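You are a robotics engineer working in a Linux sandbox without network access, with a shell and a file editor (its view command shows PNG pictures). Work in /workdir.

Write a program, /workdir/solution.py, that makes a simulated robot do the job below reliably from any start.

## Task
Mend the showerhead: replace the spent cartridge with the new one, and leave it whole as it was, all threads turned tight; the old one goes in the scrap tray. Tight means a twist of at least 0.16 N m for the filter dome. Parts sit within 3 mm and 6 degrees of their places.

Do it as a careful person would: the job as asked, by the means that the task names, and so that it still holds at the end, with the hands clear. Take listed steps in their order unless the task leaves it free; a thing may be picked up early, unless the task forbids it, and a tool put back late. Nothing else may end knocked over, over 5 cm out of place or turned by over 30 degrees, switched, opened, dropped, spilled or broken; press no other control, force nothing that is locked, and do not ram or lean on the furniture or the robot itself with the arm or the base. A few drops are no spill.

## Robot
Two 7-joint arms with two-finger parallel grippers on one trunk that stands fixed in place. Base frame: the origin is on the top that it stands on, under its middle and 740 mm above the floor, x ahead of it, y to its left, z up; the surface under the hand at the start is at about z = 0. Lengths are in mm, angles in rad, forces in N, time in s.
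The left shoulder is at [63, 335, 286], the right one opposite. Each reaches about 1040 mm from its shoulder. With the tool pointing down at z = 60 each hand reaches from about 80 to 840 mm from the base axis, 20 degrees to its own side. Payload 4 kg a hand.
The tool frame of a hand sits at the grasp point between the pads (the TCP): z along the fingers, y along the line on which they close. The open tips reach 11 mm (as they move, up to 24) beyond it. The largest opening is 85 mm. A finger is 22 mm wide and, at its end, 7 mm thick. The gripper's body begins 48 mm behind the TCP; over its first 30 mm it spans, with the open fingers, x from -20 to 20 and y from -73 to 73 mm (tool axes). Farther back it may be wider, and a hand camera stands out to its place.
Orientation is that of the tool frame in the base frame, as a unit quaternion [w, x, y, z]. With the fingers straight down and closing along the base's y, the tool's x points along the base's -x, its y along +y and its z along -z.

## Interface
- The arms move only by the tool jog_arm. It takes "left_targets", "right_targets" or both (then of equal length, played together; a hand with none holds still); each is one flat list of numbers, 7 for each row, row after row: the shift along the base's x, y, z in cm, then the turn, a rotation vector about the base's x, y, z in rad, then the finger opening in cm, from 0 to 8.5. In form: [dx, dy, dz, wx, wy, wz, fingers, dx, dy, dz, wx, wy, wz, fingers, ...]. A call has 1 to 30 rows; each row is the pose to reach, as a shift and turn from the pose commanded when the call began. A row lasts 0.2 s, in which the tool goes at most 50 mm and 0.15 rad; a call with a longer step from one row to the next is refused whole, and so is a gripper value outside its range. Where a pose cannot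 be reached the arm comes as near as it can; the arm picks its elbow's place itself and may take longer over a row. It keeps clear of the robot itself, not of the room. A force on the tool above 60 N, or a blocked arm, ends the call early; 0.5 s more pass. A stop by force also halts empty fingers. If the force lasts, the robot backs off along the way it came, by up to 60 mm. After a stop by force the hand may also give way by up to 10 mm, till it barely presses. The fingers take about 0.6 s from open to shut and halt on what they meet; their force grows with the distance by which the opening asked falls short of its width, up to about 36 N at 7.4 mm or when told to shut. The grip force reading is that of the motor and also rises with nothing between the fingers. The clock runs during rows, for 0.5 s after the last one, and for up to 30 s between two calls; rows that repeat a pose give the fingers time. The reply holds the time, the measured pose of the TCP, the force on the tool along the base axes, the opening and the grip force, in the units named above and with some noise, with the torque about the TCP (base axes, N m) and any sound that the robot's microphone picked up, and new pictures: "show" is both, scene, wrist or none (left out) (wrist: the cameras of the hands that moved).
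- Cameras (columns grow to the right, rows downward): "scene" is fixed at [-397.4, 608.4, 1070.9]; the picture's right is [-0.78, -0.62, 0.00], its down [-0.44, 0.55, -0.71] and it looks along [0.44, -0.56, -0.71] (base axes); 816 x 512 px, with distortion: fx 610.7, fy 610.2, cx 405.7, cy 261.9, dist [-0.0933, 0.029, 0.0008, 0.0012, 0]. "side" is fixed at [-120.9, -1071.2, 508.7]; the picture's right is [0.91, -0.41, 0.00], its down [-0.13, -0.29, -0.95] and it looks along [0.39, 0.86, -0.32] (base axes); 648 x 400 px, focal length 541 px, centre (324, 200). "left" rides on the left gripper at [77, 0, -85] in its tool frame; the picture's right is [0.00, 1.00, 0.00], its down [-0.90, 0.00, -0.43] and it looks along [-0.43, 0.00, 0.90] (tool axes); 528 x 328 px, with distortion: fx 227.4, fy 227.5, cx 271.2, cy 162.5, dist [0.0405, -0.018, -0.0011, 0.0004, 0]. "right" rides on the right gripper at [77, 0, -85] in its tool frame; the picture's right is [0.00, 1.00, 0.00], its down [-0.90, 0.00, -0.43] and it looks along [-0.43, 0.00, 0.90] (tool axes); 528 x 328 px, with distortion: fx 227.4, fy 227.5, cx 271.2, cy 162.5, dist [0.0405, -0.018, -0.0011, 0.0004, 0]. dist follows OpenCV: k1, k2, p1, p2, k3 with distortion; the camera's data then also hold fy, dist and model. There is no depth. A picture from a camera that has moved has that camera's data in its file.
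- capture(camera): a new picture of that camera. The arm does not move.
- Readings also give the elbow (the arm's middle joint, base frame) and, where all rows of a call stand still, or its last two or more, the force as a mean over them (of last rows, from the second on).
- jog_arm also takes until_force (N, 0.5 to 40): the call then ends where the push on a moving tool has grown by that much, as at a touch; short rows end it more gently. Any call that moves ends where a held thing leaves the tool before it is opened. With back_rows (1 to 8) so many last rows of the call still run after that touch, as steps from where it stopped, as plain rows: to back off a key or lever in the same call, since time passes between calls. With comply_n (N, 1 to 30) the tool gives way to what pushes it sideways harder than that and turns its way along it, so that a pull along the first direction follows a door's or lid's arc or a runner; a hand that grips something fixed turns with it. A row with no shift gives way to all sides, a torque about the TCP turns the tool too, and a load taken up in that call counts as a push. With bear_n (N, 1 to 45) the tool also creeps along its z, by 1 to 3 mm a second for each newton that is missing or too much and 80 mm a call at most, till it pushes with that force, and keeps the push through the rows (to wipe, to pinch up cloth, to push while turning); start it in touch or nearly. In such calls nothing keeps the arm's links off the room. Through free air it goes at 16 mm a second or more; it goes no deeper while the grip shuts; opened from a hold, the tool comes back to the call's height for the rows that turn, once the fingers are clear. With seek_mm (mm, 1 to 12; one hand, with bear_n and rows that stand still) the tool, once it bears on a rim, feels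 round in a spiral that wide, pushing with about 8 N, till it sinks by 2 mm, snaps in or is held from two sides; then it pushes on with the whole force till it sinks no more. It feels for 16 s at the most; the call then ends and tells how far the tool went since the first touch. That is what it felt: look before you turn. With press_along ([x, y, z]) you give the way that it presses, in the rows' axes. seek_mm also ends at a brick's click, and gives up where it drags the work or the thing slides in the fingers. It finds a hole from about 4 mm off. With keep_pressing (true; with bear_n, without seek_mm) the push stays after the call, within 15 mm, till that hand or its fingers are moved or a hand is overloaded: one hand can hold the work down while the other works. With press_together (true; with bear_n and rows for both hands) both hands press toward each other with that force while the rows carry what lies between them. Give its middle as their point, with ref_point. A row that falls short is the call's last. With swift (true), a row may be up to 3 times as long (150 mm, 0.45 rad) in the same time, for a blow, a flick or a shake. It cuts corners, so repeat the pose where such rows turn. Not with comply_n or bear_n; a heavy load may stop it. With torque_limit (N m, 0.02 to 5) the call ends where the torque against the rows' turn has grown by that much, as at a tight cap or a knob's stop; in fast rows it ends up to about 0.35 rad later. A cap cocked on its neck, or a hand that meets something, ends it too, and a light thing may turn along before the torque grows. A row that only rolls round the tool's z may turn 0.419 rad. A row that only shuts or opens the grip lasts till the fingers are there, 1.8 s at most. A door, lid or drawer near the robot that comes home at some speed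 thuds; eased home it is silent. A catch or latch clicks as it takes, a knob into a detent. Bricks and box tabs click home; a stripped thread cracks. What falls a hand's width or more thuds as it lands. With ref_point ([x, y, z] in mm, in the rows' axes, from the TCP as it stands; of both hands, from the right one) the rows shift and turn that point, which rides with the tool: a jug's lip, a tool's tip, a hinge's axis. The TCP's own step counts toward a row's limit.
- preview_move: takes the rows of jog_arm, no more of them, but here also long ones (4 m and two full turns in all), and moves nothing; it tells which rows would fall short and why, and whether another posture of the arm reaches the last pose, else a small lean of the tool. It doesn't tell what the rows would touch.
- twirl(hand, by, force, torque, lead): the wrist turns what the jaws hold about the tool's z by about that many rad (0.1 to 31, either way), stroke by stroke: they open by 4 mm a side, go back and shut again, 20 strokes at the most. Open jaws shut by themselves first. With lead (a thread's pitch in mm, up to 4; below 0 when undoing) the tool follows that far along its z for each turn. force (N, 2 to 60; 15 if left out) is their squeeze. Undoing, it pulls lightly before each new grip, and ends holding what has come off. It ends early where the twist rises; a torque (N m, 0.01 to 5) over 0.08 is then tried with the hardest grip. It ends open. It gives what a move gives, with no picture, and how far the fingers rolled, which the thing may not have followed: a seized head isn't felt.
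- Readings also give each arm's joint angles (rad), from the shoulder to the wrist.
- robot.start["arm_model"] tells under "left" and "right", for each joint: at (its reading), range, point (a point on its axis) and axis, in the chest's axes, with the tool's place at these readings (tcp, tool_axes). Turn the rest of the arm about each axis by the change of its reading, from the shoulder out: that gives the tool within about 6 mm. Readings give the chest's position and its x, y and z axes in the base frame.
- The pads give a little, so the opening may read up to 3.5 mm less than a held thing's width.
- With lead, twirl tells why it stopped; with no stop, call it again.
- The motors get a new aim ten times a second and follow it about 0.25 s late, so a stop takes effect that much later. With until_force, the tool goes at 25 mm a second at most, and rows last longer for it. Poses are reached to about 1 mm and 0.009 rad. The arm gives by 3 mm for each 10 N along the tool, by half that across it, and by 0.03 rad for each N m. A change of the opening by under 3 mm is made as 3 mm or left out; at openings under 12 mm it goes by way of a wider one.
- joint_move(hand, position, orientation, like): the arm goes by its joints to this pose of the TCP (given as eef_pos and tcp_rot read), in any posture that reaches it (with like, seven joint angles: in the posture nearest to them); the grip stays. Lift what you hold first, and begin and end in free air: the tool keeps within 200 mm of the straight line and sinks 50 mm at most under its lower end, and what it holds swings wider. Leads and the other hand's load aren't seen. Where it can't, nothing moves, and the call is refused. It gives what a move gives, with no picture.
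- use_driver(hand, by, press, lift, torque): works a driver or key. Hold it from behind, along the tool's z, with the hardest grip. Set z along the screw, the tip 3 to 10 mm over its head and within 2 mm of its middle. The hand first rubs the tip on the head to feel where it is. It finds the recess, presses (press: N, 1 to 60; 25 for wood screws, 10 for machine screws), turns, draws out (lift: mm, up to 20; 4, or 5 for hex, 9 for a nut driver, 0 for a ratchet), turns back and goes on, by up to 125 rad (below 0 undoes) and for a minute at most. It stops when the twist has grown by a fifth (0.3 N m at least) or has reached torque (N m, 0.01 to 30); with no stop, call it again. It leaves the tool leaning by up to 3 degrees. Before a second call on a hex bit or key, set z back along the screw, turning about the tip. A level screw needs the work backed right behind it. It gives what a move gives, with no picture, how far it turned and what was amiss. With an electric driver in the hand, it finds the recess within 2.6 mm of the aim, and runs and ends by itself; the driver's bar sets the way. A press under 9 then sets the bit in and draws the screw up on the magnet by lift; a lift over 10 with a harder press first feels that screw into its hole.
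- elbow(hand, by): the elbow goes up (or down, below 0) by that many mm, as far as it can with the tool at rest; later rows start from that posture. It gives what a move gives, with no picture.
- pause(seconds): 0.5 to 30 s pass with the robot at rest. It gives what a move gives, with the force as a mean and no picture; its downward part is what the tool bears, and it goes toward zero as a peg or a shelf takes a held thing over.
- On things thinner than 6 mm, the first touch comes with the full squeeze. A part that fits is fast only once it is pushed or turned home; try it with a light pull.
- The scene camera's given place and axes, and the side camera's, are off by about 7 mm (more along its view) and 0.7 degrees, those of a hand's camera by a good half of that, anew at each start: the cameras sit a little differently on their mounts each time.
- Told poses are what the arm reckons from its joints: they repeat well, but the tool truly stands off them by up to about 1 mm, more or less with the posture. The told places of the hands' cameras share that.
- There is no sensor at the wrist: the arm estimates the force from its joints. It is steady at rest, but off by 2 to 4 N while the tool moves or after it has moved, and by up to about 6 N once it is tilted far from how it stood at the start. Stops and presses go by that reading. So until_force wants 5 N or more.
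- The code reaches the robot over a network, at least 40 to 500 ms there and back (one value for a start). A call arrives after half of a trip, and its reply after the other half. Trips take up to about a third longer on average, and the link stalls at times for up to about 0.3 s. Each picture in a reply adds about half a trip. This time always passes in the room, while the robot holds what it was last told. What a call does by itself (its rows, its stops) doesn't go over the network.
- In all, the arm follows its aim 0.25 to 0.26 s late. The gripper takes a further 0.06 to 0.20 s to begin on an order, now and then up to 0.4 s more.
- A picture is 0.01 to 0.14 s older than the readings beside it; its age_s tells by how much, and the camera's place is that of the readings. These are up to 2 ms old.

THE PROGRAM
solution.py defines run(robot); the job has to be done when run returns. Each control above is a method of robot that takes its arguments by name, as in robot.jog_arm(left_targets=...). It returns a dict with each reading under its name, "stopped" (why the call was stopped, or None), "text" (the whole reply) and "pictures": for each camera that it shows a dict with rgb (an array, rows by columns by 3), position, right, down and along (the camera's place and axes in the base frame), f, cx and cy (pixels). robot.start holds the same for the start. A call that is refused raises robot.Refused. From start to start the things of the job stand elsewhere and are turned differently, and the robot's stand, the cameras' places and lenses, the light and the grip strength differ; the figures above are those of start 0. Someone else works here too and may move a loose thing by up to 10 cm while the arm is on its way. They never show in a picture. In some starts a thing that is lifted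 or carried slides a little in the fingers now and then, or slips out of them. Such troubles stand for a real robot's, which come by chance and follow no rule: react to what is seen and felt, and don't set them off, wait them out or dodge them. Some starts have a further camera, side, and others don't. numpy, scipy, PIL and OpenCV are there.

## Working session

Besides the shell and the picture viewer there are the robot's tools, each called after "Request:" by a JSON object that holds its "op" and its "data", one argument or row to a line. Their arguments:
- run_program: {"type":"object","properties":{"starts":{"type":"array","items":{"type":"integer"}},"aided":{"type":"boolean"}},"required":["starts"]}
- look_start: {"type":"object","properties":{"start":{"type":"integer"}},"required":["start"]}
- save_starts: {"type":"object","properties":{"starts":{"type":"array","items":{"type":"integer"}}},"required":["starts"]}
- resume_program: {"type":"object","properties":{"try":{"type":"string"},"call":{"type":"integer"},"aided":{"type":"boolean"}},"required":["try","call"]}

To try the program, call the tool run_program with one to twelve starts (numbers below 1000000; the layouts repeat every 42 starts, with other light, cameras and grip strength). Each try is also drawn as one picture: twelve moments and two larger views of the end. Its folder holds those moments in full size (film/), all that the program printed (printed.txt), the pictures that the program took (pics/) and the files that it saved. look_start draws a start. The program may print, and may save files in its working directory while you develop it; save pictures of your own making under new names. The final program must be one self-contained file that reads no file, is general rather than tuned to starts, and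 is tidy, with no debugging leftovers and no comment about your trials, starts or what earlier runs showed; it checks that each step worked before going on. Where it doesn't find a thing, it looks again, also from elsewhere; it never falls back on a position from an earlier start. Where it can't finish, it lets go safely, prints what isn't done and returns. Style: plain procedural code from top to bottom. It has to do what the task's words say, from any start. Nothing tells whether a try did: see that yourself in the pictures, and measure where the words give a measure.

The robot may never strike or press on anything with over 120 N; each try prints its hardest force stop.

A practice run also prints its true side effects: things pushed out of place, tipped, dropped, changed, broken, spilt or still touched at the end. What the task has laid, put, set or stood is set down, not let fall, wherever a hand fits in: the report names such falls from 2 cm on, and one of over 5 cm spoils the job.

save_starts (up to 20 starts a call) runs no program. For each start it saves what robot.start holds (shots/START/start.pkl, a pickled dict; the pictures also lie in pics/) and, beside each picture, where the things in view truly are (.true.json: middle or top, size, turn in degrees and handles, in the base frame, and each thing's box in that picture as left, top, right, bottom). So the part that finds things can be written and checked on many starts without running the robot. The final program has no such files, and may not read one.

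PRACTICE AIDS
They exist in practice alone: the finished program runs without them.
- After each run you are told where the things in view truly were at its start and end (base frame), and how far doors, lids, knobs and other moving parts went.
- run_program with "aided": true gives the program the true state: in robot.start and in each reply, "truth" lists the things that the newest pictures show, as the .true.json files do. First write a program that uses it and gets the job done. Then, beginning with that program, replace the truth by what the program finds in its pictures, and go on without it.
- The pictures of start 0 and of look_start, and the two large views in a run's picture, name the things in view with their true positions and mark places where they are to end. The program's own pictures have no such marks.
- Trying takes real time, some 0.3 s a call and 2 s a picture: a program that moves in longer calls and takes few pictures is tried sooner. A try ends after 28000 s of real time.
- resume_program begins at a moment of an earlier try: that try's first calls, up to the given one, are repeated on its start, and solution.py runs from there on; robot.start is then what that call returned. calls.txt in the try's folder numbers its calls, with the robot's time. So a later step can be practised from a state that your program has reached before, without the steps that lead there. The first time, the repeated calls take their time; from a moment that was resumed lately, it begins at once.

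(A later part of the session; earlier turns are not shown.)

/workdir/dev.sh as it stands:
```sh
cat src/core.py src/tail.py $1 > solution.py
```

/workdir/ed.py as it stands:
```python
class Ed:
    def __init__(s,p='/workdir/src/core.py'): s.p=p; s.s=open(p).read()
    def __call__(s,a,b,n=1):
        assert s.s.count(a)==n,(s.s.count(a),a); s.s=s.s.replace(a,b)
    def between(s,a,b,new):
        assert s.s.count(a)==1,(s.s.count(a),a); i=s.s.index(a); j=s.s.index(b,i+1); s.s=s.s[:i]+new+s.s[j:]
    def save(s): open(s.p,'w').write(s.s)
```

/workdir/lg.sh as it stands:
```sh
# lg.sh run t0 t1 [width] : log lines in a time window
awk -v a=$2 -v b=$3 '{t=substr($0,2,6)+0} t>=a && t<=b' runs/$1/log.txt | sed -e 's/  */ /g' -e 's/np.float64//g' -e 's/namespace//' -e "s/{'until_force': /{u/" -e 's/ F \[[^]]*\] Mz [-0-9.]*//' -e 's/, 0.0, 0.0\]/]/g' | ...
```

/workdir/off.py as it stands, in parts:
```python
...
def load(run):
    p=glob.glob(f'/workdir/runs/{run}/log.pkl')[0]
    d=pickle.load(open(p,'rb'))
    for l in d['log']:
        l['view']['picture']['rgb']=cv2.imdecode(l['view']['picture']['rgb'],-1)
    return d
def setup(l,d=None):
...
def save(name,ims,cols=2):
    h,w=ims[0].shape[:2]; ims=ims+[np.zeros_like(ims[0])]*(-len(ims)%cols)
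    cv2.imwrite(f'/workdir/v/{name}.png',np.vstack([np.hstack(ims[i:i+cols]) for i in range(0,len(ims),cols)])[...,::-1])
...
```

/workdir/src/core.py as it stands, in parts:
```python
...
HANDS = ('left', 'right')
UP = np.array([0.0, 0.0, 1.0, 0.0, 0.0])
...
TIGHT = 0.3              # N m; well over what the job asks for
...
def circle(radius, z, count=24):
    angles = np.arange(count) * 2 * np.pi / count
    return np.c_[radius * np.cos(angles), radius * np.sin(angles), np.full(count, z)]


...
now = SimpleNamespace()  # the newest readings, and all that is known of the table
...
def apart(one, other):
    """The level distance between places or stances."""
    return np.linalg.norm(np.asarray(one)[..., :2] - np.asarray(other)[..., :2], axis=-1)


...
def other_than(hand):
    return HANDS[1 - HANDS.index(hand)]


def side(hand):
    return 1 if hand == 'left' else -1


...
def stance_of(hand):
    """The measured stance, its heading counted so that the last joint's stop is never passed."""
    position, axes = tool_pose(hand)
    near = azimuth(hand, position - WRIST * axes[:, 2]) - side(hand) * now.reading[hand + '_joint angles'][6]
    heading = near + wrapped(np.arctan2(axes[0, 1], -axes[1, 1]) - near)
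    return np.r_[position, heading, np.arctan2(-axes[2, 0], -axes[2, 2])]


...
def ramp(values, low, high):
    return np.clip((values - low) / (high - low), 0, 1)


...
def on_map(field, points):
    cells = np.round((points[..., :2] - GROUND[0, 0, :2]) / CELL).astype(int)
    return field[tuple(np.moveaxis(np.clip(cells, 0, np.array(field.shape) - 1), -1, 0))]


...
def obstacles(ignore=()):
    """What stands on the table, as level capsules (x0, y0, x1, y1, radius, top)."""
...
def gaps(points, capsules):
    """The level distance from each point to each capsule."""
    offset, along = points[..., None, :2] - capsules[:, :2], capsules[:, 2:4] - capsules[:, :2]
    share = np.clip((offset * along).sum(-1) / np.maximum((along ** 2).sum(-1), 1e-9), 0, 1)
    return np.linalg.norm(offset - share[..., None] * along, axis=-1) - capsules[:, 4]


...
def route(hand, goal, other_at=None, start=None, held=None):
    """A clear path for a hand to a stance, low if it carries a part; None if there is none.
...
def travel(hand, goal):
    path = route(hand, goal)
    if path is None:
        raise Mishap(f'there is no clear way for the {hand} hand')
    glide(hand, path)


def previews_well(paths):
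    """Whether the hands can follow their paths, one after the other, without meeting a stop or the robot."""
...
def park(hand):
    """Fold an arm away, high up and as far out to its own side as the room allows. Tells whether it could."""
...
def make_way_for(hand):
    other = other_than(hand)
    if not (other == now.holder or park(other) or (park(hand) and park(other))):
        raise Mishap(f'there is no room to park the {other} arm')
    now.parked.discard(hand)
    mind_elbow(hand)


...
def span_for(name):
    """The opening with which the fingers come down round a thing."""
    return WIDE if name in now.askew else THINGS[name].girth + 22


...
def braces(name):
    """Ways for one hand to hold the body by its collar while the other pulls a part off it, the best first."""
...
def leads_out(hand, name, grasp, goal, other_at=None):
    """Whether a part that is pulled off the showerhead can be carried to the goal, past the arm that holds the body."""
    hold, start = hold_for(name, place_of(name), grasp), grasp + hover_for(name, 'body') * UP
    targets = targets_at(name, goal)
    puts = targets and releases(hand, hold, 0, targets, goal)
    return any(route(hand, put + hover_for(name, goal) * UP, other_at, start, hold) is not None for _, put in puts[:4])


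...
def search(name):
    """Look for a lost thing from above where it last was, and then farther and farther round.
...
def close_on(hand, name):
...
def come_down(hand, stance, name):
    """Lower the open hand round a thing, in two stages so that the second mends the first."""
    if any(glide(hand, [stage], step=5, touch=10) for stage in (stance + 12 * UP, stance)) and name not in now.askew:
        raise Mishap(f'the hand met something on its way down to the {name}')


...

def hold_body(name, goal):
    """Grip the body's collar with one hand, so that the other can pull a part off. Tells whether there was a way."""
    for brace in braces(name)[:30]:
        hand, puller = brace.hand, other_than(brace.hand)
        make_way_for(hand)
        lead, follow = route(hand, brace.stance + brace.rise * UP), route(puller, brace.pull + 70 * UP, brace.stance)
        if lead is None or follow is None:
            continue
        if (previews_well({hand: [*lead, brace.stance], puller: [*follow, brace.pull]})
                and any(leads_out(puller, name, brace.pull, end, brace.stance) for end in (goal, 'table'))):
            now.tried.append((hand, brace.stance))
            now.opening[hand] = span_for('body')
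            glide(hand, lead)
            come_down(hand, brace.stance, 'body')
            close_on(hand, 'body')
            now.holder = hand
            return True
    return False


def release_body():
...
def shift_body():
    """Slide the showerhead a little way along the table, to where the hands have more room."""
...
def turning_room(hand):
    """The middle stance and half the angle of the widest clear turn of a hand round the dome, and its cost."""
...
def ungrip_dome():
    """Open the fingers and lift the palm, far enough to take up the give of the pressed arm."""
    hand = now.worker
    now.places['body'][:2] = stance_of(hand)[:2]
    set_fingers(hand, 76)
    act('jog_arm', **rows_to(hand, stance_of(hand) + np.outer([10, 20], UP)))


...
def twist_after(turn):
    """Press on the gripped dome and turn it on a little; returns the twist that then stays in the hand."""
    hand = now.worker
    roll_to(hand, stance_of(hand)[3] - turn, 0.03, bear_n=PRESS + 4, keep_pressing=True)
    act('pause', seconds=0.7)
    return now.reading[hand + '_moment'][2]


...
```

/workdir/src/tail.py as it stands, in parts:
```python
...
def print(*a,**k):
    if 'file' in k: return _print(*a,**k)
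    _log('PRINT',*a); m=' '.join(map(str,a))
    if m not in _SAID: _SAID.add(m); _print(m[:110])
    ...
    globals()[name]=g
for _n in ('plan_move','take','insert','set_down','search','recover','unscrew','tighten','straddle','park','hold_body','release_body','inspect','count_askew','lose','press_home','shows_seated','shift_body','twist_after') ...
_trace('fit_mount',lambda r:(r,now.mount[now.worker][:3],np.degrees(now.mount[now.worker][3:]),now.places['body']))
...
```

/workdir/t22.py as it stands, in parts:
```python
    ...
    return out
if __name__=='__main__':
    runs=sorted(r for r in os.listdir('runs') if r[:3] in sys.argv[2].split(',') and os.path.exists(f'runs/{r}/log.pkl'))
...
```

```bash
cd /workdir && grep -n "PRINT\|> tighten\|> insert\|count_askew\|> search" runs/031_start177/log.txt | cut -c1-120; n=$(grep -n "PRINT the cap does not" runs/031_start177/log.txt | head -1 | cut -d: -f1); sed -n "$((n-12)),$((n+50))p" runs/031_start177/log.txt | grep -v "park\|release_body\|> shows" | sed -e 's/  */ /g' -e 's/np.float64//g' | cut -c1-210
```

```text
246:[ 299.6] > insert
304:[ 338.0] > insert
313:[ 362.3] PRINT the cap does not go into its seat
322:[ 365.1] PRINT the cap slipped out of the fingers
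329:[ 370.5] > search cap
358:[ 382.6] > insert
364:[ 384.4] PRINT the cap slipped out of the fingers
372:[ 390.1] > search cap
401:[ 403.8] > insert
433:[ 426.9] > insert
450:[ 442.1] > tighten
568:[ 625.7] PRINT Stopped: the dome does not come tight. Not done: screw the dome tight
[ 336.9] jog_ l 3 [200.7 70.9 25.1 -0.26 -0.01] w 40.5 F [1.0, 0.9, -1.8] Mz -0.11 e 9 
[ 338.0] jog_ l 2 [200.8 71. 47.1 -0.26 -0. ] w 40.7 F [0.5, 1.4, -1.3] Mz -0.16 e 14 
[ 338.0] < take True 0.3s
[ 338.0] > insert
[ 341.3] jog_ l 12 [ 181.6 -237. 141.5 -1.31 -0. ] w 40.5 F [1.3, -0.5, -1.5] Mz -0.07 e 55 
[ 341.3] OBS#40 l body body[183.1, -236.7, 31.0, 0.0, 0.0] err[1.1, -0.7] tilt0 lost stack ['new'] 0.1s
[ 342.7] jog_ l 3 {'until_force': 6} [ 183.3 -236.4 130.9 -1.31 -0. ] w 40.5 F [1.0, 1.5, -2.1] Mz -0.08 e 55 
[ 343.7] jog_ l 2 {'until_force': 6} [ 183.3 -237.1 125.7 -1.32 -0.01] w 40.5 F [2.2, 1.9, 2.2] Mz -0.01 e 58 
[ 345.1] jog_ l 8 {'until_force': 6} [ 183.3 -237.7 125. -1.32 -0.01] w 40.5 F [1.8, 1.4, -0.4] Mz -0.02 e 57 stopped in row 3 (left hand): the force on the tool changed by as much
[ 362.3] jog_ l 3 {'bear_n': 8, 'seek_mm': 5} [ 187.3 -237.4 121.7 -1.32 -0.01] w 40.5 F [-5.7, 1.0, 8.5] Mz -0.11 e 64 the left tool went since the first touch: [4.1, 0.2, -3.2]
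[ 362.3] PRINT the cap does not go into its seat
[ 362.3] > recover
[ 363.3] jog_ l 1 [ 194.7 -236.3 135.1 -1.32 -0.01] w 40.5 F [-0.4, 2.1, 0.8] Mz -0.22 e 53 
[ 363.3] > set_down table
[ 365.1] > lose cap
[ 365.1] < lose None 0.0s
[ 365.1] jog_ l 7 [ 93.5 -171.3 88. -1.31 -0. ] w 31.9 F [0.3, 2.4, 0.9] Mz -0.1 e 58 stopped in row 6 (left hand): the held thing left the tool; the comman
[ 365.1] PRINT the cap slipped out of the fingers
[ 367.2] paus l 0 {'seconds': 1.5} [ 93.6 -171.3 88. -1.31 -0. ] w 31.9 F [0.3, 2.1, 0.7] Mz -0.08 e 58 
[ 368.8] jog_ l 3 [ 93.6 -171.3 88. -1.31 -0. ] w 51.9 F [0.3, 2.2, 0.8] Mz -0.09 e 58 
[ 370.5] jog_ l 4 [ 93.2 -171. 200.6 -1.31 -0. ] w 51.9 F [1.2, 2.0, 0.2] Mz -0.14 e 55 
[ 370.5] < recover None 0.1s
[ 370.5] > search cap
[ 371.8] jog_ l 3 [ 93.8 -171.5 209.9 -1.05 -0. ] w 84.7 F [2.0, 2.4, 0.3] Mz -0.14 e 46 
[ 371.8] OBS#42 l cap body[184.6, -238.7, 31.0, 0.0, 0.0] err[1.6, -2.7] tilt0 cap[28.4, -167.6, 7.0, 0.0, 0.0] err[1.4, -1.6] tilt0 dome[263.2, -51.0, 41.5, 0.0, 0.0] err[3.2, -1.0] tilt0 lost stack ['new'] 0.
[ 371.8] < search None 0.2s
[ 371.8] > inspect
[ 373.5] jog_ l 4 [ 184.7 -238.3 208.6 -1.04 0.01] w 84.7 F [-1.7, 0.1, -0.9] Mz -0.16 e 42 
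[ 373.5] OBS#43 l body body[183.8, -236.9, 31.0, 0.0, 0.0] err[0.8, -0.9] tilt0 cap[29.1, -166.9, 7.0, 0.0, 0.0] err[2.1, -0.9] tilt0 lost stack ['new'] 0.1s
[ 373.5] < shows_seated True 0.1s
[ 373.5] < inspect None 0.2s
[ 373.5] > plan_move cap body
[ 373.5] < plan_move namespace(hand='left', grasp=array([ 29.15, -166.85, 25. , -1.05, 0. ]), rise=45, pitch=0, goal='body') 0.1s
[ 373.5] > take cap
[ 376.4] jog_ l 8 [ 28.8 -167.7 70.6 -1.05 -0. ] w 62.7 F [2.0, 0.8, -1.6] Mz -0.1 e 48 
[ 376.4] OBS#44 l cap cap[27.9, -167.0, 7.0, 0.0, 0.0] err[0.9, -1.0] tilt0 lost stack ['new'] 0.2s
[ 378.7] jog_ l 7 {'until_force': 10} [ 27.8 -166.8 37.2 -1.05 -0. ] w 62.7 F [0.3, 1.8, -0.9] Mz 0.03 e 47 
[ 379.9] jog_ l 3 {'until_force': 10} [ 28. -167.1 24.8 -1.05 -0. ] w 62.7 F [0.3, -0.4, -0.2] Mz -0.17 e 47 
[ 379.9] OBS#45 l None cap[27.9, -166.6, 7.0, 0.0, 0.0] err[0.9, -0.6] tilt0 lost stack ['new'] 0.1s
[ 381.6] jog_ l 3 [ 28.2 -167. 25.2 -1.05 -0. ] w 40.7 F [1.5, -1.4, 0.5] Mz -0.22 e 49 
[ 382.6] jog_ l 2 [ 28.3 -166.6 46.7 -1.05 -0. ] w 40.7 F [2.2, 1.0, 0.1] Mz -0.22 e 48 
[ 382.6] < take True 0.4s
[ 382.6] > insert
[ 384.4] > lose cap
[ 384.4] < lose None 0.0s
[ 384.4] jog_ l 9 [ 76.9 -165.6 62.9 -0.59 -0. ] w 31.9 F [1.7, 0.1, 0.1] Mz -0.17 e 28 stopped in row 5 (left hand): the held thing left the tool; the comman
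```

```bash
cd /workdir && sed -n "244,296p" runs/031_start177/log.txt | grep -v "park\|release_body\|> shows" | sed -e 's/  */ /g' -e 's/np.float64//g' -e "s/'until_force'/u/" | cut -c1-170; echo ....; sed -n "401,568p" runs/031_start177/log.txt | grep -v "park\|release_body\|> shows\|> twist" | grep "u.*force\|bear\|OBS\|twist\|shows" | sed -e 's/  */ /g' -e 's/np.float64//g' -e "s/'until_force'/u/" -e "s/'keep_pressing': True/kp/" -e 's/stopped in row/stop/' | cut -c1-150 | head -75
```

```text
[ 299.6] jog_ l 3 [ 312.6 -303.6 87.8 -0.78 0.01] w 40.7 F [0.3, 2.3, -1.3] Mz -0.16 e 38 
[ 299.6] < take True 0.3s
[ 299.6] > insert
[ 301.7] jog_ l 6 [ 181.3 -234.3 149.8 -1.31 0. ] w 40.7 F [0.7, 0.6, -2.1] Mz -0.07 e 71 
[ 301.7] OBS#33 l body body[183.1, -237.4, 31.0, 0.0, 0.0] err[0.1, -0.4] tilt0 lost stack [] 0.1s
[ 303.6] jog_ l 5 {u: 6} [ 183.3 -237.1 133.2 -1.31 0. ] w 40.7 F [0.8, 3.2, -0.7] Mz -0.07 e 70 
[ 304.8] jog_ l 3 {u: 6} [ 183.2 -237.4 124.5 -1.31 0. ] w 40.7 F [2.1, 2.3, -0.9] Mz -0.01 e 71 
[ 306.9] jog_ l 16 {u: 6} [ 183. -237. 113.3 -1.31 0.01] w 40.7 F [-0.1, 1.4, -2.9] Mz 0.01 e 70 stopped in row 7 (left hand): the force on the tool changed by as much
[ 309.9] jog_ l 12 {'bear_n': 14} [ 182.9 -237.7 92. -1.31 0. ] w 40.7 F [-1.8, 4.1, 7.7] Mz -0.14 e 70 
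[ 311.9] jog_ l 3 [ 183. -237.8 91.9 -1.31 0.01] w 56.3 F [-1.3, 0.7, 1.1] Mz -0.14 e 71 
[ 313.1] jog_ l 3 [ 182.9 -236.8 131.9 -1.31 0. ] w 56.3 F [1.2, 0.8, 1.0] Mz -0.2 e 70 
[ 314.6] jog_ l 3 [ 182.9 -236.7 131.9 -1.31 0. ] w 85.1 F [1.0, 0.9, 1.1] Mz -0.2 e 70 
[ 314.6] OBS#35 l body body[183.0, -236.5, 31.0, 0.0, 0.0] err[1.0, -0.5] tilt0 lost stack ['new'] 0.1s
[ 314.6] < shows_seated True 0.1s
[ 314.6] < insert None 0.4s
[ 314.6] > press_home
[ 316.1] elbo l 0 {'by': 300} [ 182.8 -236.9 131.9 -1.31 0.01] w 85.1 F [0.5, 2.2, 0.7] Mz -0.13 e 54 left hand out of reach, approached as far as the arm can: row 1
[ 318.6] jog_ l 9 [ 183. -236.8 137. -0.26 0. ] w 85.1 F [5.3, 2.2, 0.4] Mz -0.1 e 15 
[ 318.6] OBS#36 l body body[182.5, -236.5, 31.0, 0.0, 0.0] err[0.5, -0.5] tilt0 lost stack ['new'] 0.1s
[ 318.6] < shows_seated True 0.1s
[ 320.9] jog_ l 3 [ 183. -236.7 136.8 -0.26 0. ] w 0.0 F [5.1, 2.2, 0.6] Mz -0.06 e 15 
[ 322.9] jog_ l 8 {u: 6} [ 182.9 -236.6 123.4 -0.26 0. ] w 0.0 F [1.8, 0.3, -0.6] Mz -0.19 e 15 stopped in row 7 (left hand): the force on the tool changed by as much
[ 325.9] jog_ l 12 {'bear_n': 25} [ 183. -237. 118.5 -0.26 -0. ] w 0.0 F [-0.2, 10.1, 25.3] Mz -0.17 e 16 
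[ 327.1] jog_ l 3 [ 182.5 -236.8 147.4 -0.26 0. ] w 0.0 F [0.3, 1.3, -0.8] Mz -0.3 e 15 
[ 327.1] < press_home None 0.2s
[ 327.1] > plan_move cap body
[ 327.1] < plan_move namespace(hand='left', grasp=array([193.9 , 75.74, 25. , -0.26, 0. ]), rise=45, pitch=0, goal='body') 0.0s
[ 327.1] > take cap
[ 330.2] jog_ l 11 [193.8 77. 69.7 -0.26 -0.01] w 62.7 F [1.0, 1.2, -1.9] Mz -0.17 e 12 
[ 330.2] OBS#37 l cap cap[200.4, 70.3, 7.0, 0.0, 0.0] err[1.4, -0.7] tilt0 lost stack ['new'] 0.2s
[ 330.2] < take False 0.2s
[ 330.2] > plan_move cap body
[ 330.2] < plan_move namespace(hand='left', grasp=array([200.38, 70.27, 25. , -0.26, 0. ]), rise=45, pitch=0, goal='body') 0.0s
[ 330.2] > take cap
[ 331.5] jog_ l 1 [200.5 69.2 69.6 -0.26 0.01] w 62.7 F [0.8, 0.3, -1.9] Mz -0.11 e 15 
....
[ 406.0] OBS#50 l body body[183.0, -236.3, 31.0, 0.0, 0.0] err[0.0, -0.3] tilt0 lost stack ['new'] 0.1s
[ 407.6] jog_ l 3 {u: 6} [ 183.6 -236.5 131.8 -0.26 0. ] w 40.7 F [1.4, 3.3, 0.4] Mz -0.06 e 6 
[ 408.8] jog_ l 3 {u: 6} [ 182.8 -236.2 124.6 -0.26 -0.01] w 40.7 F [-0.1, 1.3, -0.5] Mz -0.08 e 8 
[ 411.2] jog_ l 8 {u: 6} [ 183.2 -236.3 109.5 -0.26 -0.01] w 40.7 F [0.3, -1.3, -1.3] Mz -0.1 e 7 stop 8 (left hand): the force on the tool changed by
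[ 415.6] OBS#52 l body body[183.4, -236.1, 31.0, 0.0, 0.0] err[0.4, -0.1] tilt0 dome[263.2, -48.8, 41.5, 0.0, 0.0] err[3.2, 1.2] tilt0 lost stack ['ne
[ 415.6] < shows_seated True 0.0s
[ 418.2] OBS#53 l dome dome[260.6, -50.7, 41.5, 0.0, 0.0] err[0.6, -0.7] tilt0 lost stack ['new', 'cap'] 0.2s
[ 422.1] jog_ l 14 {u: 10} [260.2 -50.7 48.2 -0.26 -0. ] w 78.3 F [-0.3, 0.7, 1.0] Mz -0.11 e 8 
[ 423.2] jog_ l 3 {u: 10} [260.8 -51.3 36.5 -0.26 -0. ] w 78.3 F [0.3, 1.7, 0.2] Mz -0.16 e 9 
[ 423.2] OBS#54 l None dome[259.9, -49.9, 41.5, 0.0, 0.0] err[-0.1, 0.1] tilt0 lost stack ['new', 'cap'] 0.1s
[ 429.4] OBS#55 l body body[183.4, -236.2, 31.0, 0.0, 0.0] err[0.4, -0.2] tilt0 lost stack ['new', 'cap'] 0.1s
[ 432.3] jog_ l 7 {u: 6} [ 183.8 -236.4 148. -0.26 -0. ] w 55.2 F [1.9, 1.2, -0.5] Mz -0.08 e 6 
[ 433.5] jog_ l 3 {u: 6} [ 184.3 -236.6 138.1 -0.26 0. ] w 55.2 F [2.6, -0.7, -2.6] Mz -0.13 e 7 
[ 438.0] jog_ l 18 {u: 6} [ 184.4 -236.4 93.7 -0.26 0. ] w 55.2 F [1.5, 0.3, 0.5] Mz -0.11 e 6 stop 18 (left hand): the force on the tool changed by a
[ 442.1] OBS#57 l body body[183.0, -236.3, 31.0, 0.0, 0.0] err[0.0, -0.3] tilt0 lost stack ['new', 'cap', 'dome'] 0.1s
[ 442.1] < shows_seated True 0.0s
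[ 443.6] OBS#58 l body body[182.9, -236.8, 31.0, 0.0, 0.0] err[-0.1, -0.8] tilt0 lost stack ['new', 'cap', 'dome'] 0.1s
[ 449.0] jog_ l 11 {u: 10} [ 183.3 -236.5 116.7 0.94 0. ] w 76.3 F [0.6, 0.8, 0.6] Mz -0.01 e -139 
[ 450.2] jog_ l 3 {u: 10} [ 182.9 -237.3 105.1 0.94 0. ] w 76.3 F [1.0, 2.0, 1.9] Mz -0.1 e -141 
[ 452.4] jog_ l 8 {u: 6} [ 182.1 -236.9 92.3 0.94 0. ] w 76.3 F [-0.3, 1.7, 2.5] Mz -0.23 e -141 stop 7 (left hand): the force on the tool changed by 
[ 456.1] jog_ l 5 {'bear_n': 16, kp} [ 183.3 -237.6 92.4 0.94 0. ] w 56.1 F [0.1, 4.4, 15.7] Mz -0.28 e -141 
[ 465.5] jog_ l 26 {'bear_n': 16, 'torque_limit': 0.45} [ 184.1 -235.8 91.3 -2.05 -0. ] w 56.1 F [0.7, 8.4, 15.9] Mz -0.05 e -12 
[ 473.5] jog_ l 7 {u: 6} [ 182.7 -236.6 91.3 0.94 0. ] w 75.9 F [-0.8, -0.2, 1.0] Mz -0.06 e -140 stop 7 (left hand): the force on the tool changed by
[ 477.4] jog_ l 5 {'bear_n': 16, kp} [ 183.6 -237.1 91.6 0.94 0. ] w 55.2 F [1.3, 1.6, 16.4] Mz -0.08 e -138 
[ 483.0] jog_ l 25 {'bear_n': 16, 'torque_limit': 0.45} [ 183.9 -236.2 90.5 -2.06 -0. ] w 55.2 F [1.1, 9.3, 14.5] Mz -0.04 e -11 
[ 491.1] jog_ l 7 {u: 6} [ 183.9 -237. 90.5 0.94 -0. ] w 76.3 F [0.5, 1.7, -0.6] Mz 0.04 e -145 stop 6 (left hand): the force on the tool changed by a
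[ 494.8] jog_ l 5 {'bear_n': 16, kp} [ 183.9 -237. 90.6 0.94 0. ] w 55.2 F [-0.7, 6.6, 15.5] Mz 0.02 e -145 
[ 500.4] jog_ l 25 {'bear_n': 16, 'torque_limit': 0.45} [ 183.9 -236.5 89.5 -2.05 -0. ] w 55.2 F [-0.6, 7.8, 15.9] Mz -0.07 e -17 
[ 508.4] jog_ l 6 {u: 6} [ 184.3 -236.7 89.5 0.94 -0. ] w 75.9 F [1.3, 1.2, 0.6] Mz -0.06 e -143 stop 6 (left hand): the force on the tool changed by 
[ 511.5] jog_ l 5 {'bear_n': 16, kp} [ 184.1 -236.5 89.4 0.94 -0. ] w 55.7 F [-0.6, 7.0, 15.3] Mz -0.04 e -144 
[ 517.0] jog_ l 25 {'bear_n': 16, 'torque_limit': 0.45} [ 183.6 -237. 88.2 -2.05 -0.01] w 55.7 F [-0.9, 5.6, 16.9] Mz -0.06 e -16 
[ 525.4] jog_ l 6 {u: 6} [ 183.5 -237.4 88.3 0.94 0. ] w 75.9 F [0.3, 1.1, 2.4] Mz -0.19 e -140 stop 6 (left hand): the force on the tool changed by a
[ 528.6] jog_ l 5 {'bear_n': 16, kp} [ 183.9 -236.5 88.6 0.94 0. ] w 56.1 F [-1.3, 5.4, 14.9] Mz -0.2 e -140 
[ 535.4] jog_ l 25 {'bear_n': 16, 'torque_limit': 0.3} [ 183.4 -237.1 87.5 -2.05 -0. ] w 56.1 F [-0.3, 8.1, 16.1] Mz -0.1 e -13 
[ 543.3] jog_ l 6 {u: 6} [ 183.2 -237.2 87.5 0.94 0. ] w 75.9 F [1.6, 0.9, 1.5] Mz -0.06 e -138 stop 6 (left hand): the force on the tool changed by a
[ 547.0] jog_ l 5 {'bear_n': 16, kp} [ 183.4 -237.2 87.6 0.93 0. ] w 54.8 F [0.4, 5.9, 14.9] Mz -0.18 e -139 
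[ 549.0] jog_ l 25 {'bear_n': 16, 'torque_limit': 0.3} [ 183.2 -236.7 87.2 0.29 0. ] w 54.8 F [-0.7, 2.7, 1.5] Mz -0.15 e -112 stop 7 (left hand): the
[ 556.6] jog_ l 9 {u: 6} [ 182.8 -237.6 87.1 0.94 -0. ] w 75.9 F [1.1, -0.3, 0.3] Mz -0.15 e -122 stop 9 (left hand): the force on the tool changed by
[ 560.3] jog_ l 5 {'bear_n': 16, kp} [ 183.8 -236.8 87.3 0.94 0. ] w 55.7 F [1.2, 3.8, 16.1] Mz -0.19 e -122 
[ 561.1] jog_ l 1 {'bear_n': 20, kp} [ 183.8 -236.8 87.2 0.94 0. ] w 55.7 F [1.0, 4.6, 17.9] Mz -0.23 e -122 
[ 562.4] < twist_after -0.23 0.0s
[ 564.0] jog_ l 5 {'bear_n': 20, kp} [ 183.6 -237.2 87. 0.84 0.01] w 55.7 F [0.4, 4.6, 19.9] Mz 0.35 e -118 
[ 565.3] < twist_after 0.19 0.0s
[ 566.5] jog_ l 3 {'bear_n': 20, kp} [ 184.8 -239.7 87.2 0.76 0.01] w 55.2 F [3.7, 2.6, 18.9] Mz -0.01 e -115 
[ 567.8] < twist_after -0.23 0.0s
[ 568.7] jog_ l 24 {'bear_n': 16, 'torque_limit': 0.3} [ 184.6 -240.7 87.1 0.72 0.01] w 55.2 F [2.8, 0.8, -0.5] Mz -0.14 e -113 stop 2 (left hand): th
[ 576.1] jog_ l 9 {u: 6} [ 184.8 -240.4 87.4 0.94 0. ] w 76.3 F [0.9, 2.0, -0.7] Mz 0.0 e -59 stop 9 (left hand): the force on the tool changed by as 
[ 579.3] jog_ l 5 {'bear_n': 16, kp} [ 185. -240.6 87.4 0.94 0. ] w 56.1 F [0.0, 8.9, 16.1] Mz 0.0 e -58 
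[ 580.1] jog_ l 1 {'bear_n': 20, kp} [ 185. -240.6 87.4 0.94 0. ] w 56.1 F [-0.3, 9.5, 17.8] Mz 0.02 e -58 
[ 581.4] < twist_after 0.01 0.0s
[ 583.0] jog_ l 5 {'bear_n': 20, kp} [ 185.8 -243. 86.9 0.84 0.01] w 56.1 F [0.3, 3.9, 18.6] Mz 0.65 e -52 
[ 584.2] < twist_after 0.55 0.0s
[ 585.4] jog_ l 3 {'bear_n': 20, kp} [ 185.1 -244.2 86.8 0.78 0.01] w 56.1 F [0.0, 1.9, 18.3] Mz 0.69 e -51 
[ 586.7] < twist_after 0.01 0.0s
[ 587.6] jog_ l 24 {'bear_n': 16, 'torque_limit': 0.3} [ 184.8 -245. 87.1 0.75 0.01] w 56.1 F [2.0, 0.5, -1.1] Mz -0.06 e -49 stop 2 (left hand): the 
[ 593.2] jog_ l 9 {u: 6} [ 185. -244.6 87.3 0.94 0. ] w 75.9 F [0.7, 3.3, 1.4] Mz -0.01 e -57 stop 9 (left hand): the force on the tool changed by as 
[ 596.9] jog_ l 5 {'bear_n': 16, kp} [ 185.1 -244.6 87.5 0.94 0. ] w 54.8 F [0.0, 7.8, 15.3] Mz 0.04 e -57 
[ 597.7] jog_ l 1 {'bear_n': 20, kp} [ 185.1 -244.6 87.5 0.94 0. ] w 54.8 F [-0.3, 9.1, 18.3] Mz 0.04 e -57 
[ 599.1] < twist_after 0.07 0.0s
[ 600.6] jog_ l 5 {'bear_n': 20, kp} [ 186.1 -247.2 87. 0.84 0.01] w 54.8 F [0.9, 3.6, 14.9] Mz 0.43 e -52 
[ 601.9] < twist_after 0.57 0.0s
[ 603.1] jog_ l 3 {'bear_n': 20, kp} [ 185.8 -248.8 87.2 0.78 0.01] w 54.8 F [-1.3, 2.2, 20.3] Mz 0.27 e -50 
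[ 604.4] < twist_after 0.36 0.0s
[ 609.8] jog_ l 24 {'bear_n': 16, 'torque_limit': 0.3} [ 183.4 -249.1 87.1 -2.05 -0. ] w 55.2 F [-0.4, 2.1, 18.3] Mz 0.38 e 68 
[ 618.8] jog_ l 5 {u: 6} [ 183.5 -248.5 87.4 0.94 0. ] w 76.3 F [0.3, 0.9, 0.6] Mz -0.09 e -141 stop 5 (left hand): the force on the tool changed by a
[ 622.5] jog_ l 5 {'bear_n': 16, kp} [ 184.8 -247.9 87.6 0.94 0. ] w 56.1 F [0.6, 4.6, 16.5] Mz 0.0 e -143 
[ 623.4] jog_ l 25 {'bear_n': 16, 'torque_limit': 0.3} [ 184. -248.3 87.2 0.91 0.01] w 56.1 F [-0.1, 1.3, -1.0] Mz -0.09 e -140 stop 2 (left hand): th
```

```bash
cd /workdir && cat > t28.py <<'E'
import glob,re
for f in sorted(glob.glob('runs/02[69]*/log.txt')+glob.glob('runs/03*/log.txt')):
    L=open(f).read().split('\n'); out=[]; intight=False; top0=None; z=None
    for l in L:
        if '> tighten' in l: intight=True
        m=re.search(r"\{'until_force': 6\} \[ *([-\d.]+) +([-\d.]+) +([-\d.]+)",l)
        if m and 'stopped' in l: z=float(m.group(3)); top0=top0 or z
        if intight:
            if m and 'stopped' in l and z-top0<1.2: out.append(f'|{z-top0:.1f}')
            if 'torque_limit' in l and z-top0<1.2: out.append('S' if 'stopped' in l else '-')
            if '< twist_after' in l: out.append(l.split('twist_after')[1].split()[0])
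    print(f.split('/')[1][-7:],' '.join(out))
E
python t28.py
```

```text
start47 |0.1 0.07 0.01 S |0.1 0.1 0.3 S |0.0 0.13 0.54 0.48
start66 |0.4 S |0.0 0.07 0.36 - |0.0 0.01 0.25 S |-0.3 0.07 0.61 0.44
start71 |0.4 - |-0.6 0.23 0.3 S |-0.8 0.19 0.7 0.8
start73 |0.6 S |-0.2 0.02 0.23 S |-0.1 -0.01 0.67 0.72
start76 |1.0 - |0.2 0.15 -0.05 S |-0.1 0.23 0.21 S |-0.2 0.02 0.52 0.49
start77 |0.3 0.25 0.1 S |0.1 0.13 0.14 S |-0.1 0.2 0.59 0.57
start78 |0.9 - |-0.3 0.04 0.15 - |-1.1 0.07 0.14 - |-1.9 -0.05 0.28 0.24 S |-2.2 0.0 0.55 0.77
start79 |0.2 0.0 0.06 S |-0.1 -0.05 0.84 0.6
start80 |1.1 - |0.0 0.13 0.08 S |-0.3 0.07 0.05 S |-0.4 0.2 0.5 - |-0.3 0.15 0.98 0.8
start81 |0.6 S |0.2 -0.28 -0.01 S |0.0 -0.14 0.17 0.38
start82 |0.5 S |0.1 0.17 0.77 0.63
start83 |1.1 - |0.2 -0.08 -0.09 S |0.1 -0.09 0.57 0.58
tart138 |0.3 0.11 0.15 S |0.0 0.12 0.6 0.79
tart139 |1.1 - |0.6 S |0.0 0.01 0.74 0.63
tart140 |0.6 -0.06 0.06 S |0.2 -0.18 0.3 0.12 S |0.0 -0.13 0.09 - |0.1 -0.09 0.48 0.37
tart141 |0.2 0.04 0.1 S |0.1 0.03 0.58 0.5
tart142 |0.9 S |0.5 0.09 0.33 S |0.5 0.27 0.93 0.9
tart143 |0.9 - |0.1 0.01 0.01 S |-0.1 0.03 0.48 0.63
tart144 |0.3 0.08 0.18 S |0.0 0.02 0.38 0.73
tart145 |0.5 S |0.3 0.23 0.7 0.54
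tart146 |1.0 - |0.0 0.02 0.2 S |-0.1 -0.17 0.58 0.56
tart147 |1.1 - |0.2 0.04 0.07 S |0.0 -0.05 0.11 S |0.0 -0.05 0.4 0.6
tart148 |1.0 - |0.1 0.1 0.12 S |-0.1 0.14 0.7 0.59
tart149 |0.9 - |0.3 0.13 0.07 - |-0.5 0.12 0.26 S |-0.3 0.05 0.5 0.86
tart150 |0.7 S |0.4 -0.14 0.53 0.62
tart151 |0.3 0.16 0.16 S |0.0 0.0 0.71 0.64
tart152 |1.1 - |0.1 0.15 0.28 S |0.4 0.06 0.64 0.77
tart153 |0.9 - |0.2 -0.11 0.04 S |-0.2 0.08 0.5 0.68
tart154 |0.1 -0.09 -0.09 S |0.0 0.05 0.53 0.6
tart155 |0.3 0.03 0.09 S |0.2 0.16 0.32 S |0.1 0.18 0.77 0.71
tart156 |1.0 - |-0.2 0.13 0.19 S |-0.2 0.17 0.68 0.64
tart157 |0.9 S |0.4 0.08 0.2 S |0.2 0.1 0.66 0.77
tart158 |0.9 S |0.3 -0.01 0.67 0.7
tart159 |0.9 - |0.2 0.01 0.13 S |0.0 0.04 0.68 0.85
tart168 |0.4 S |-0.1 -0.11 0.54 0.57
tart169 |0.6 S |0.0 -0.05 0.52 0.42
tart149 |0.7 - |-0.6 0.11 0.14 S |-0.5 0.13 0.39 S |-0.5 0.11 0.73 0.74
tart151 |1.0 - |0.2 0.15 0.32 S |0.1 -0.02 0.46 0.72
tart170 |1.0 - |0.0 -0.02 0.02 S |0.0 -0.07 0.29 0.51
tart171 |0.9 - |-0.1 -0.13 0.08 S |-0.3 -0.11 0.58 0.67
tart172 |0.4 S |0.4 0.18 0.77 0.74
tart173 
tart174 |1.1 - |0.3 0.04 0.02 S |-0.1 -0.05 0.45 0.49
tart175 |1.1 S |0.4 0.03 0.17 S |0.1 -0.02 0.67 0.68
tart176 |1.0 - |0.3 -0.06 -0.03 S |-0.1 0.04 0.33 S |-0.1 -0.04 0.5 0.54
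tart177 |0.6 S |0.2 -0.23 0.19 -0.23 S |0.5 0.01 0.55 0.01 S |0.4 0.07 0.57 0.36 - |0.5 S
tart178 |1.1 - |0.2 0.05 0.08 S |-0.1 0.09 0.7 0.49
tart179 |1.0 - |0.0 -0.05 0.11 S |-0.2 -0.11 0.38 0.3
```

```bash
cd /workdir
cat > p4.py <<'E'
from ed import Ed
rep=Ed()
rep('''def tighten():
    """Screw''','''def try_seat(low):
    """Turn the gripped dome on by small steps, if it resists; counts the steps that leave a tight twist in it."""
    slack = twist_after(0)
    twists = [twist_after(0.12) - slack]
    while (max(twists) > TIGHT / 2 and len(twists) < 5 and stance_of(now.worker)[3] > low
           and sum(twist > TIGHT for twist in twists) < 2):
        twists.append(twist_after(0.07) - slack)
    return sum(twist > TIGHT for twist in twists)


def tighten():
    """Screw''')
rep('''    hand, turned, stopped = now.worker, 0, False
''','''    hand, turned, stopped, proofs = now.worker, 0, False, 0
''')
rep('''            slack = twist_after(0)
            if all(twist_after(turn) - slack > TIGHT for turn in (0.12, 0.06)):
                now.secured.add('dome')
                ungrip_dome()
                return
''','''            proofs += try_seat(low)
        if proofs >= 2:
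            now.secured.add('dome')
            ungrip_dome()
            return
''')
rep.save()
E
python p4.py; cat > t29.py <<'E'
from off import *
import time
run,idx=sys.argv[1],int(sys.argv[2])
d=load(run); l=d['log'][idx]; setup(l,d)
C.stance_of=lambda h: np.array([350,C.side(h)*400,360,0,0.]); C.width=lambda h:85
print({k:v[:2].round() for k,v in now.places.items()})
for drop in ((),('cap','dome')):
    for k in drop: now.places.pop(k)
    home=now.places['body'].copy(); t=time.time()
    ys=np.arange(320,-341,-40)
    print('     ',' '.join(f'{y:5d}' for y in ys))
    for x in np.arange(420,-61,-40):
        row=[]
        for y in ys:
            p=np.array([x,y,31.]); room=min(C.gaps(p,C.obstacles(['body'])).min(),C.on_map(now.to_edge,p))-55
            if room<5: row.append('    .'); continue
            now.places['body']=np.r_[p,0,0]; b=C.braces('spent'); tr=min(C.turning_room(h)[2] for h in C.HANDS)
            row.append('    T' if np.isinf(tr) else '    x' if not b else f'{b[0].cost:2.0f}/{min(len(b),99):<2d}')
        print(f'{x:5d}',' '.join(row))
    print(time.time()-t)
E
python t29.py 031_start173 23
```

```text
{'tray': array([ 77., 170.]), 'body': array([147., -48.]), 'new': array([  43., -173.]), 'dome': array([ 181., -230.]), 'cap': array([ -59., -130.])}
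        320   280   240   200   160   120    80    40     0   -40   -80  -120  -160  -200  -240  -280  -320
  420  9/13  9/14 13/6      .     .     .     .     .     .     .     .     .     .     .     .     .     .
  380  7/8   8/14 13/6      .     .     .     .     .     .     .     .     .     .     .     .     .     .
  340  7/8   7/15 11/5      .     .     .     .     .     .     .     .     .     .     .     .     .     .
  300  7/15  7/18 12/9      T     .     .     .     .     .     .     .     .     .     .     .     .     .
  260  7/16  7/17  8/16     T     .     .     .     .     .     .     .     .     .     .     .     .     T
  220  8/8   7/10  8/15 11/11     .     .     .     .     .     T     T     T     .     .     .     .  6/12
  180     x 12/4   8/15     .     .     .     .     x     x     x     x     x     .     .     .     . 10/3 
  140     .     .     .     .     .     .     .     x     .     x     x 11/2      .     .     .     .     .
  100     .     .     .     .     .     .     .     .     .     .     .     .     .     .     .     .     .
   60     .     .     .     .     .     .     .     .     .     .     .     .     .     .     .     .     .
   20     .     .     .     .     .     .     .     .     .     .     .     .     .     .     .     .     .
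  -20     .     .     .     .     .     .     .     .     .     .     .     .     .     .     x     .     .
  -60     .     .     .     .     .     .     .     .     .     .     .     .     .     .     .     .     .
1.541869878768921
        320   280   240   200   160   120    80    40     0   -40   -80  -120  -160  -200  -240  -280  -320
  420  9/13  9/14 13/6      .     .     .     .     .     .     .     .     .     .     .     .     .     .
  380  7/8   8/14 13/6      .     .     .     .     .     .     .     .     .     .     .     .     .     .
  340  7/8   7/15 11/5      .     .     .     .     .     .     .     .     .     .     .     .     .     .
  300  7/15  7/18 12/9      T     .     .     .     .     .     .     .     .     .     .     .     .     .
  260  7/16  7/17  8/16     T     .     .     .     .     .     .     .     .     .     .     .     .     T
  220  8/8   7/10  8/15 11/11     .     .     .     .     .     T     T     T     T     T     T  9/4   6/14
  180     x 12/4   8/15     .     .     .     .     x     x     x     x     x     x  8/2   8/6   7/6  10/3 
  140     .     .     .     .     .     .     .     x     .     x     x 11/2  11/3  14/3  15/2      .     .
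  100     .     .     .     .     .     .     .     .     .     .     .     .     .     .     .     .     .
   60     .     .     .     .     .     .     .     .     .     .     .     .     .     .     .     .     .
   20     .     .     .     .     .     .     .     .     .     .     .     .     .     .     .     .     .
  -20     .     .     .     .     .     .     .     .     .     .     . 10/6      .     .     x     .     .
  -60     .     .     .     .     .     .     .     .     .     .     .     .     .     .     .     .     .
1.74937105178833
```

```bash
cd /workdir && cat > t30.py <<'E'
from off import *
import os,re
from multiprocessing import Pool
C.stance_of=lambda h: np.array([350,C.side(h)*400,360,0,0.]); C.width=lambda h:85
def one(run):
    d=load(run); out=[]; idx=None; prevshift=False
    for l in open(f'runs/{run}/log.txt'):
        m=re.search(r'OBS#(\d+)',l)
        if m: idx=int(m.group(1))
        if '> shift_body' in l: prevshift=True
        if '< hold_body' in l and not prevshift:
            setup(d['log'][idx],d); now.tried=[]; now.stack=['spent']; now.held=None; now.lost=set()
            try:
                b=C.braces('spent'); a=f"{b[0].cost:.1f}/{len(b)}" if b else 'x'
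                for k in('cap','dome'): now.places.pop(k,0)
                b=C.braces('spent'); a+=' bare '+(f"{b[0].cost:.1f}/{len(b)}" if b else 'x')
            except Exception as e: a=repr(e)
            return (l.split('hold_body')[1].split()[0],run[:3],int(run[9:])%42,a)
if __name__=='__main__':
    runs=sorted(r for r in os.listdir('runs') if r[:3] in ('026','029','030','031'))
    res=sorted(x for x in Pool(2).map(one,runs) if x)
    for i in range(0,len(res),2): print(' | '.join(f'{r[0]:5} {r[1]} L{r[2]:<2} {r[3]:24}' for r in res[i:i+2]))
E
python t30.py
```

```text
False 026 L5  x bare x                 | False 026 L37 9.8/2 bare 9.8/4        
False 029 L12 11.2/11 bare 11.2/11     | False 029 L18 11.8/4 bare 11.8/4      
False 031 L4  11.8/5 bare 11.8/6       | False 031 L5  x bare x                
True  026 L24 6.4/20 bare 6.4/22       | True  026 L29 8.0/15 bare 8.0/16      
True  026 L31 6.9/9 bare 6.9/9         | True  026 L34 9.3/23 bare 9.3/25      
True  026 L35 7.2/17 bare 7.2/17       | True  026 L36 7.8/9 bare 6.8/11       
True  026 L38 10.7/4 bare 10.7/5       | True  026 L39 7.4/9 bare 7.4/9        
True  026 L40 9.5/17 bare 9.5/19       | True  026 L41 8.9/22 bare 8.9/23      
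True  029 L13 7.4/11 bare 7.4/11       | True  029 L14 7.3/15 bare 7.3/15      
True  029 L15 9.7/8 bare 9.7/9         | True  029 L16 9.1/9 bare 9.1/12       
True  029 L17 9.3/17 bare 9.3/19       | True  029 L19 7.3/12 bare 7.3/12      
True  029 L20 12.6/3 bare 12.6/3       | True  029 L21 6.0/12 bare 6.0/16      
True  029 L22 7.8/4 bare 7.8/6         | True  029 L23 10.1/16 bare 10.1/16    
True  030 L0  8.7/7 bare 8.7/7         | True  030 L1  7.4/18 bare 7.4/18      
True  030 L24 6.4/16 bare 6.4/18       | True  030 L25 10.8/11 bare 10.8/11    
True  030 L26 7.6/12 bare 7.6/12       | True  030 L27 9.1/4 bare 9.1/5        
True  030 L28 6.5/8 bare 6.5/11        | True  030 L29 8.0/15 bare 8.0/16      
True  030 L30 9.4/13 bare 9.4/19       | True  030 L31 7.0/9 bare 7.0/9        
True  030 L32 13.2/7 bare 11.1/12      | True  030 L33 11.1/10 bare 11.1/10    
True  031 L2  7.1/38 bare 7.1/38       | True  031 L3  7.8/22 bare 7.8/25      
True  031 L6  11.2/10 bare 10.2/13     | True  031 L7  7.7/13 bare 7.3/16      
True  031 L8  11.8/3 bare 11.8/4       | True  031 L9  8.0/7 bare 8.0/7        
True  031 L10 9.9/8 bare 9.9/8         | True  031 L11 9.9/22 bare 9.9/23      
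True  031 L23 10.1/15 bare 10.1/15     | True  031 L25 10.8/10 bare 10.8/10    
```

```bash
cd /workdir && grep -n "try_seat" src/core.py | head -3; cat > p5.py <<'E'
from ed import Ed
rep=Ed()
rep.between('def hold_body(name, goal):','def release_body():','''def plan_brace(name, goal):
    """The best of the braces that both hands can take up, and from which the part can be carried off; or None."""
    for brace in braces(name)[:30]:
        hand, puller = brace.hand, other_than(brace.hand)
        make_way_for(hand)
        lead, follow = route(hand, brace.stance + brace.rise * UP), route(puller, brace.pull + 70 * UP, brace.stance)
        if lead is None or follow is None:
            continue
        if (previews_well({hand: [*lead, brace.stance], puller: [*follow, brace.pull]})
                and any(leads_out(puller, name, brace.pull, end, brace.stance) for end in (goal, 'table'))):
            return brace
    return None


def hold_body(name, goal):
    """Grip the body's collar with one hand, so that the other can pull a part off. Tells whether there was a way."""
    brace = plan_brace(name, goal)
    if brace:
        now.tried.append((brace.hand, brace.stance))
        now.opening[brace.hand] = span_for('body')
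        travel(brace.hand, brace.stance + brace.rise * UP)
        come_down(brace.hand, brace.stance, 'body')
        close_on(brace.hand, 'body')
        now.holder = brace.hand
    return brace is not None


''')
rep.between('def awkwardness():','def shift_body():','''def once_opened(plan, *arguments):
    """Plan for the spent cartridge as if the parts above it were off already."""
    stack, now.stack = now.stack, ['spent']
    try:
        return plan('spent', *arguments)
    finally:
        now.stack = stack


def awkwardness():
    """How hard it is for the hands to do what is left to do on the showerhead where it stands."""
    cost = min(turning_room(hand)[2] for hand in HANDS)
    if np.isfinite(cost) and 'spent' in now.stack:
        options = once_opened(braces)
        cost += options[0].cost + 8 / len(options) if options else np.inf
    return cost


''')
rep('''    for shift in np.concatenate([circle(distance, 0, 12) for distance in (45, 90, 150)]):
''','''    for shift in np.concatenate([circle(distance, 0, 12 + distance // 10) for distance in (45, 90, 150, 220)]):
''')
rep('''        if room[1:].min() >= min(room[0], 10) and room[-1] > 15:
            now.places['body'] = home + np.r_[shift, 0, 0]
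            options.append((awkwardness() + np.linalg.norm(shift) / 40 + 3 * ramp(-room[-1], -80, -15), shift))
    now.places['body'] = home
    for _, shift in sorted((option for option in options if np.isfinite(option[0])), key=lambda option: option[0]):
''','''        if room[1:].min() >= min(room[0], 8) and room[-1] > 12 and apart(line[-1], now.cramped).min() > 35:
            now.places['body'] = home + np.r_[shift, 0, 0]
            cost = min(awkwardness(), 50) + np.linalg.norm(shift) / 40 + 3 * ramp(-room[-1], -80, -12)
            options.append((cost, shift))
    now.places['body'] = home
    for _, shift in sorted(options, key=lambda option: option[0]) if len(now.cramped) < 10 else []:
''')
rep('''def press_home():''','''def make_room():
    """Before the showerhead is opened, see that the hands have room for all the work on it."""
    for hand in HANDS:
        park(hand)
    if np.isfinite(awkwardness()) and once_opened(plan_brace, 'tray'):
        now.secured.add('body')
    else:
        shift_body()


def press_home():''')
rep('''    steps = [(f'take the {name} off', bring, (name, 'table')) for name in reversed(now.stack)
             if name != 'spent' and (unopened or name in now.askew)]
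''','''    steps = [] if 'body' in now.secured else [('make room round the showerhead', make_room, ())]
    steps += [(f'take the {name} off', bring, (name, 'table')) for name in reversed(now.stack)
              if name != 'spent' and (unopened or name in now.askew)]
''')
rep.save()
E
python p5.py && sed -i "s/'hold_body',/'hold_body','plan_brace','make_room',/" src/tail.py && sh dev.sh && python -c "import ast;ast.parse(open('solution.py').read())"
./lg.sh 031_start170 250 330 200 | grep -v "^\[.*\] \(jog\|elbo\)" | grep -v release_body | head -40
```

```text
1588:def try_seat(low):
1612:            proofs += try_seat(low)
[ 282.3] < hold_body True 7.7s
[ 282.3] > plan_move spent tray
[ 297.5] preview failed {'left': [176.21, 34.25, 89.27, -3.4, 0.3]} left hand would fall short: row 18, 19, 20, 21, 22, 23, 24, 25, 26, 27, 28, 29, 30 (row 18: joint 1, 7 at its end (1 is at the shoul
[ 297.5] < plan_move None 2.3s
[ 297.5] > plan_move spent table
[ 299.3] preview failed {'left': [176.62, 35.24, 89.27, -3.67, 0.3]} left hand would fall short: row 17, 18, 19, 20, 21, 22, 23, 24, 25, 26, 27, 28, 29, 30 (row 17: joint 1, 7 at its end (1 is at the 
[ 301.0] preview failed {'left': [176.07, 33.17, 89.27, -3.14, 0.3]} left hand would fall short: row 19, 20, 21, 22, 23, 24, 25, 26, 27, 28, 29, 30 (row 19: joint 1, 7 at its end (1 is at the shoulder
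[ 304.8] < plan_move (hand='left', grasp=array([176.62, 35.24, 89.27, -0.52, -0.3 ]), rise=45, pitch=0, goal='table') 1.1s
[ 304.8] > take spent
[ 317.8] OBS#23 l body body[180.2, 33.2, 31.0] err[0.2, -0.8] tilt0 lost stack ['spent'] 0.1s
[ 317.8] < shows_seated True 0.1s
[ 322.1] OBS#24 l None body[180.2, 33.2, 31.0] err[0.2, 0.2] tilt0 lost stack ['spent'] 0.1s
[ 329.3] < take True 0.4s
[ 329.3] > set_down table
[ 329.3] preview failed {'left': [184.43, 590.0, 62.7, 3.14, -0.3]} left hand would fall short: row 25, 28, 29, 30 (row 25: joint 4 at its end (1 is at the shoulder); short by 28.0 mm and 5.725 rad; a
[ 329.3] preview failed {'left': [124.28, 611.15, 62.7, 3.4, -0.3]} left hand would fall short: row 24, 27, 28, 29, 30 (row 24: joint 4 at its end (1 is at the shoulder); short by 25.0 mm and 5.794 ra
[ 329.3] preview failed {'left': [64.28, 611.15, 62.7, 3.4, -0.3]} left hand would fall short: row 24, 26, 27, 28, 29, 30 (row 24: joint 4 at its end (1 is at the shoulder); short by 29.0 mm and 5.847
[ 329.3] PRINT found no way to put the spent on the table
[ 329.3] > recover
[ 329.3] > set_down table
[ 329.3] preview failed {'left': [184.43, 590.0, 62.7, 3.14, -0.3]} left hand would fall short: row 25, 28, 29, 30 (row 25: joint 4 at its end (1 is at the shoulder); short by 28.0 mm and 5.725 rad; a
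[ 329.3] preview failed {'left': [124.28, 611.15, 62.7, 3.4, -0.3]} left hand would fall short: row 24, 27, 28, 29, 30 (row 24: joint 4 at its end (1 is at the shoulder); short by 25.0 mm and 5.794 ra
[ 329.3] preview failed {'left': [64.28, 611.15, 62.7, 3.4, -0.3]} left hand would fall short: row 24, 26, 27, 28, 29, 30 (row 24: joint 4 at its end (1 is at the shoulder); short by 29.0 mm and 5.847
[ 329.3] PRINT found no way to put the spent on the table
[ 329.3] > set_down table
[ 329.3] preview failed {'left': [184.43, 590.0, 62.7, 3.14, -0.3]} left hand would fall short: row 25, 28, 29, 30 (row 25: joint 4 at its end (1 is at the shoulder); short by 28.0 mm and 5.725 rad; a
[ 329.3] preview failed {'left': [124.28, 611.15, 62.7, 3.4, -0.3]} left hand would fall short: row 24, 27, 28, 29, 30 (row 24: joint 4 at its end (1 is at the shoulder); short by 25.0 mm and 5.794 ra
[ 329.3] preview failed {'left': [64.28, 611.15, 62.7, 3.4, -0.3]} left hand would fall short: row 24, 26, 27, 28, 29, 30 (row 24: joint 4 at its end (1 is at the shoulder); short by 29.0 mm and 5.847
[ 329.3] PRINT found no way to put the spent on the table
```

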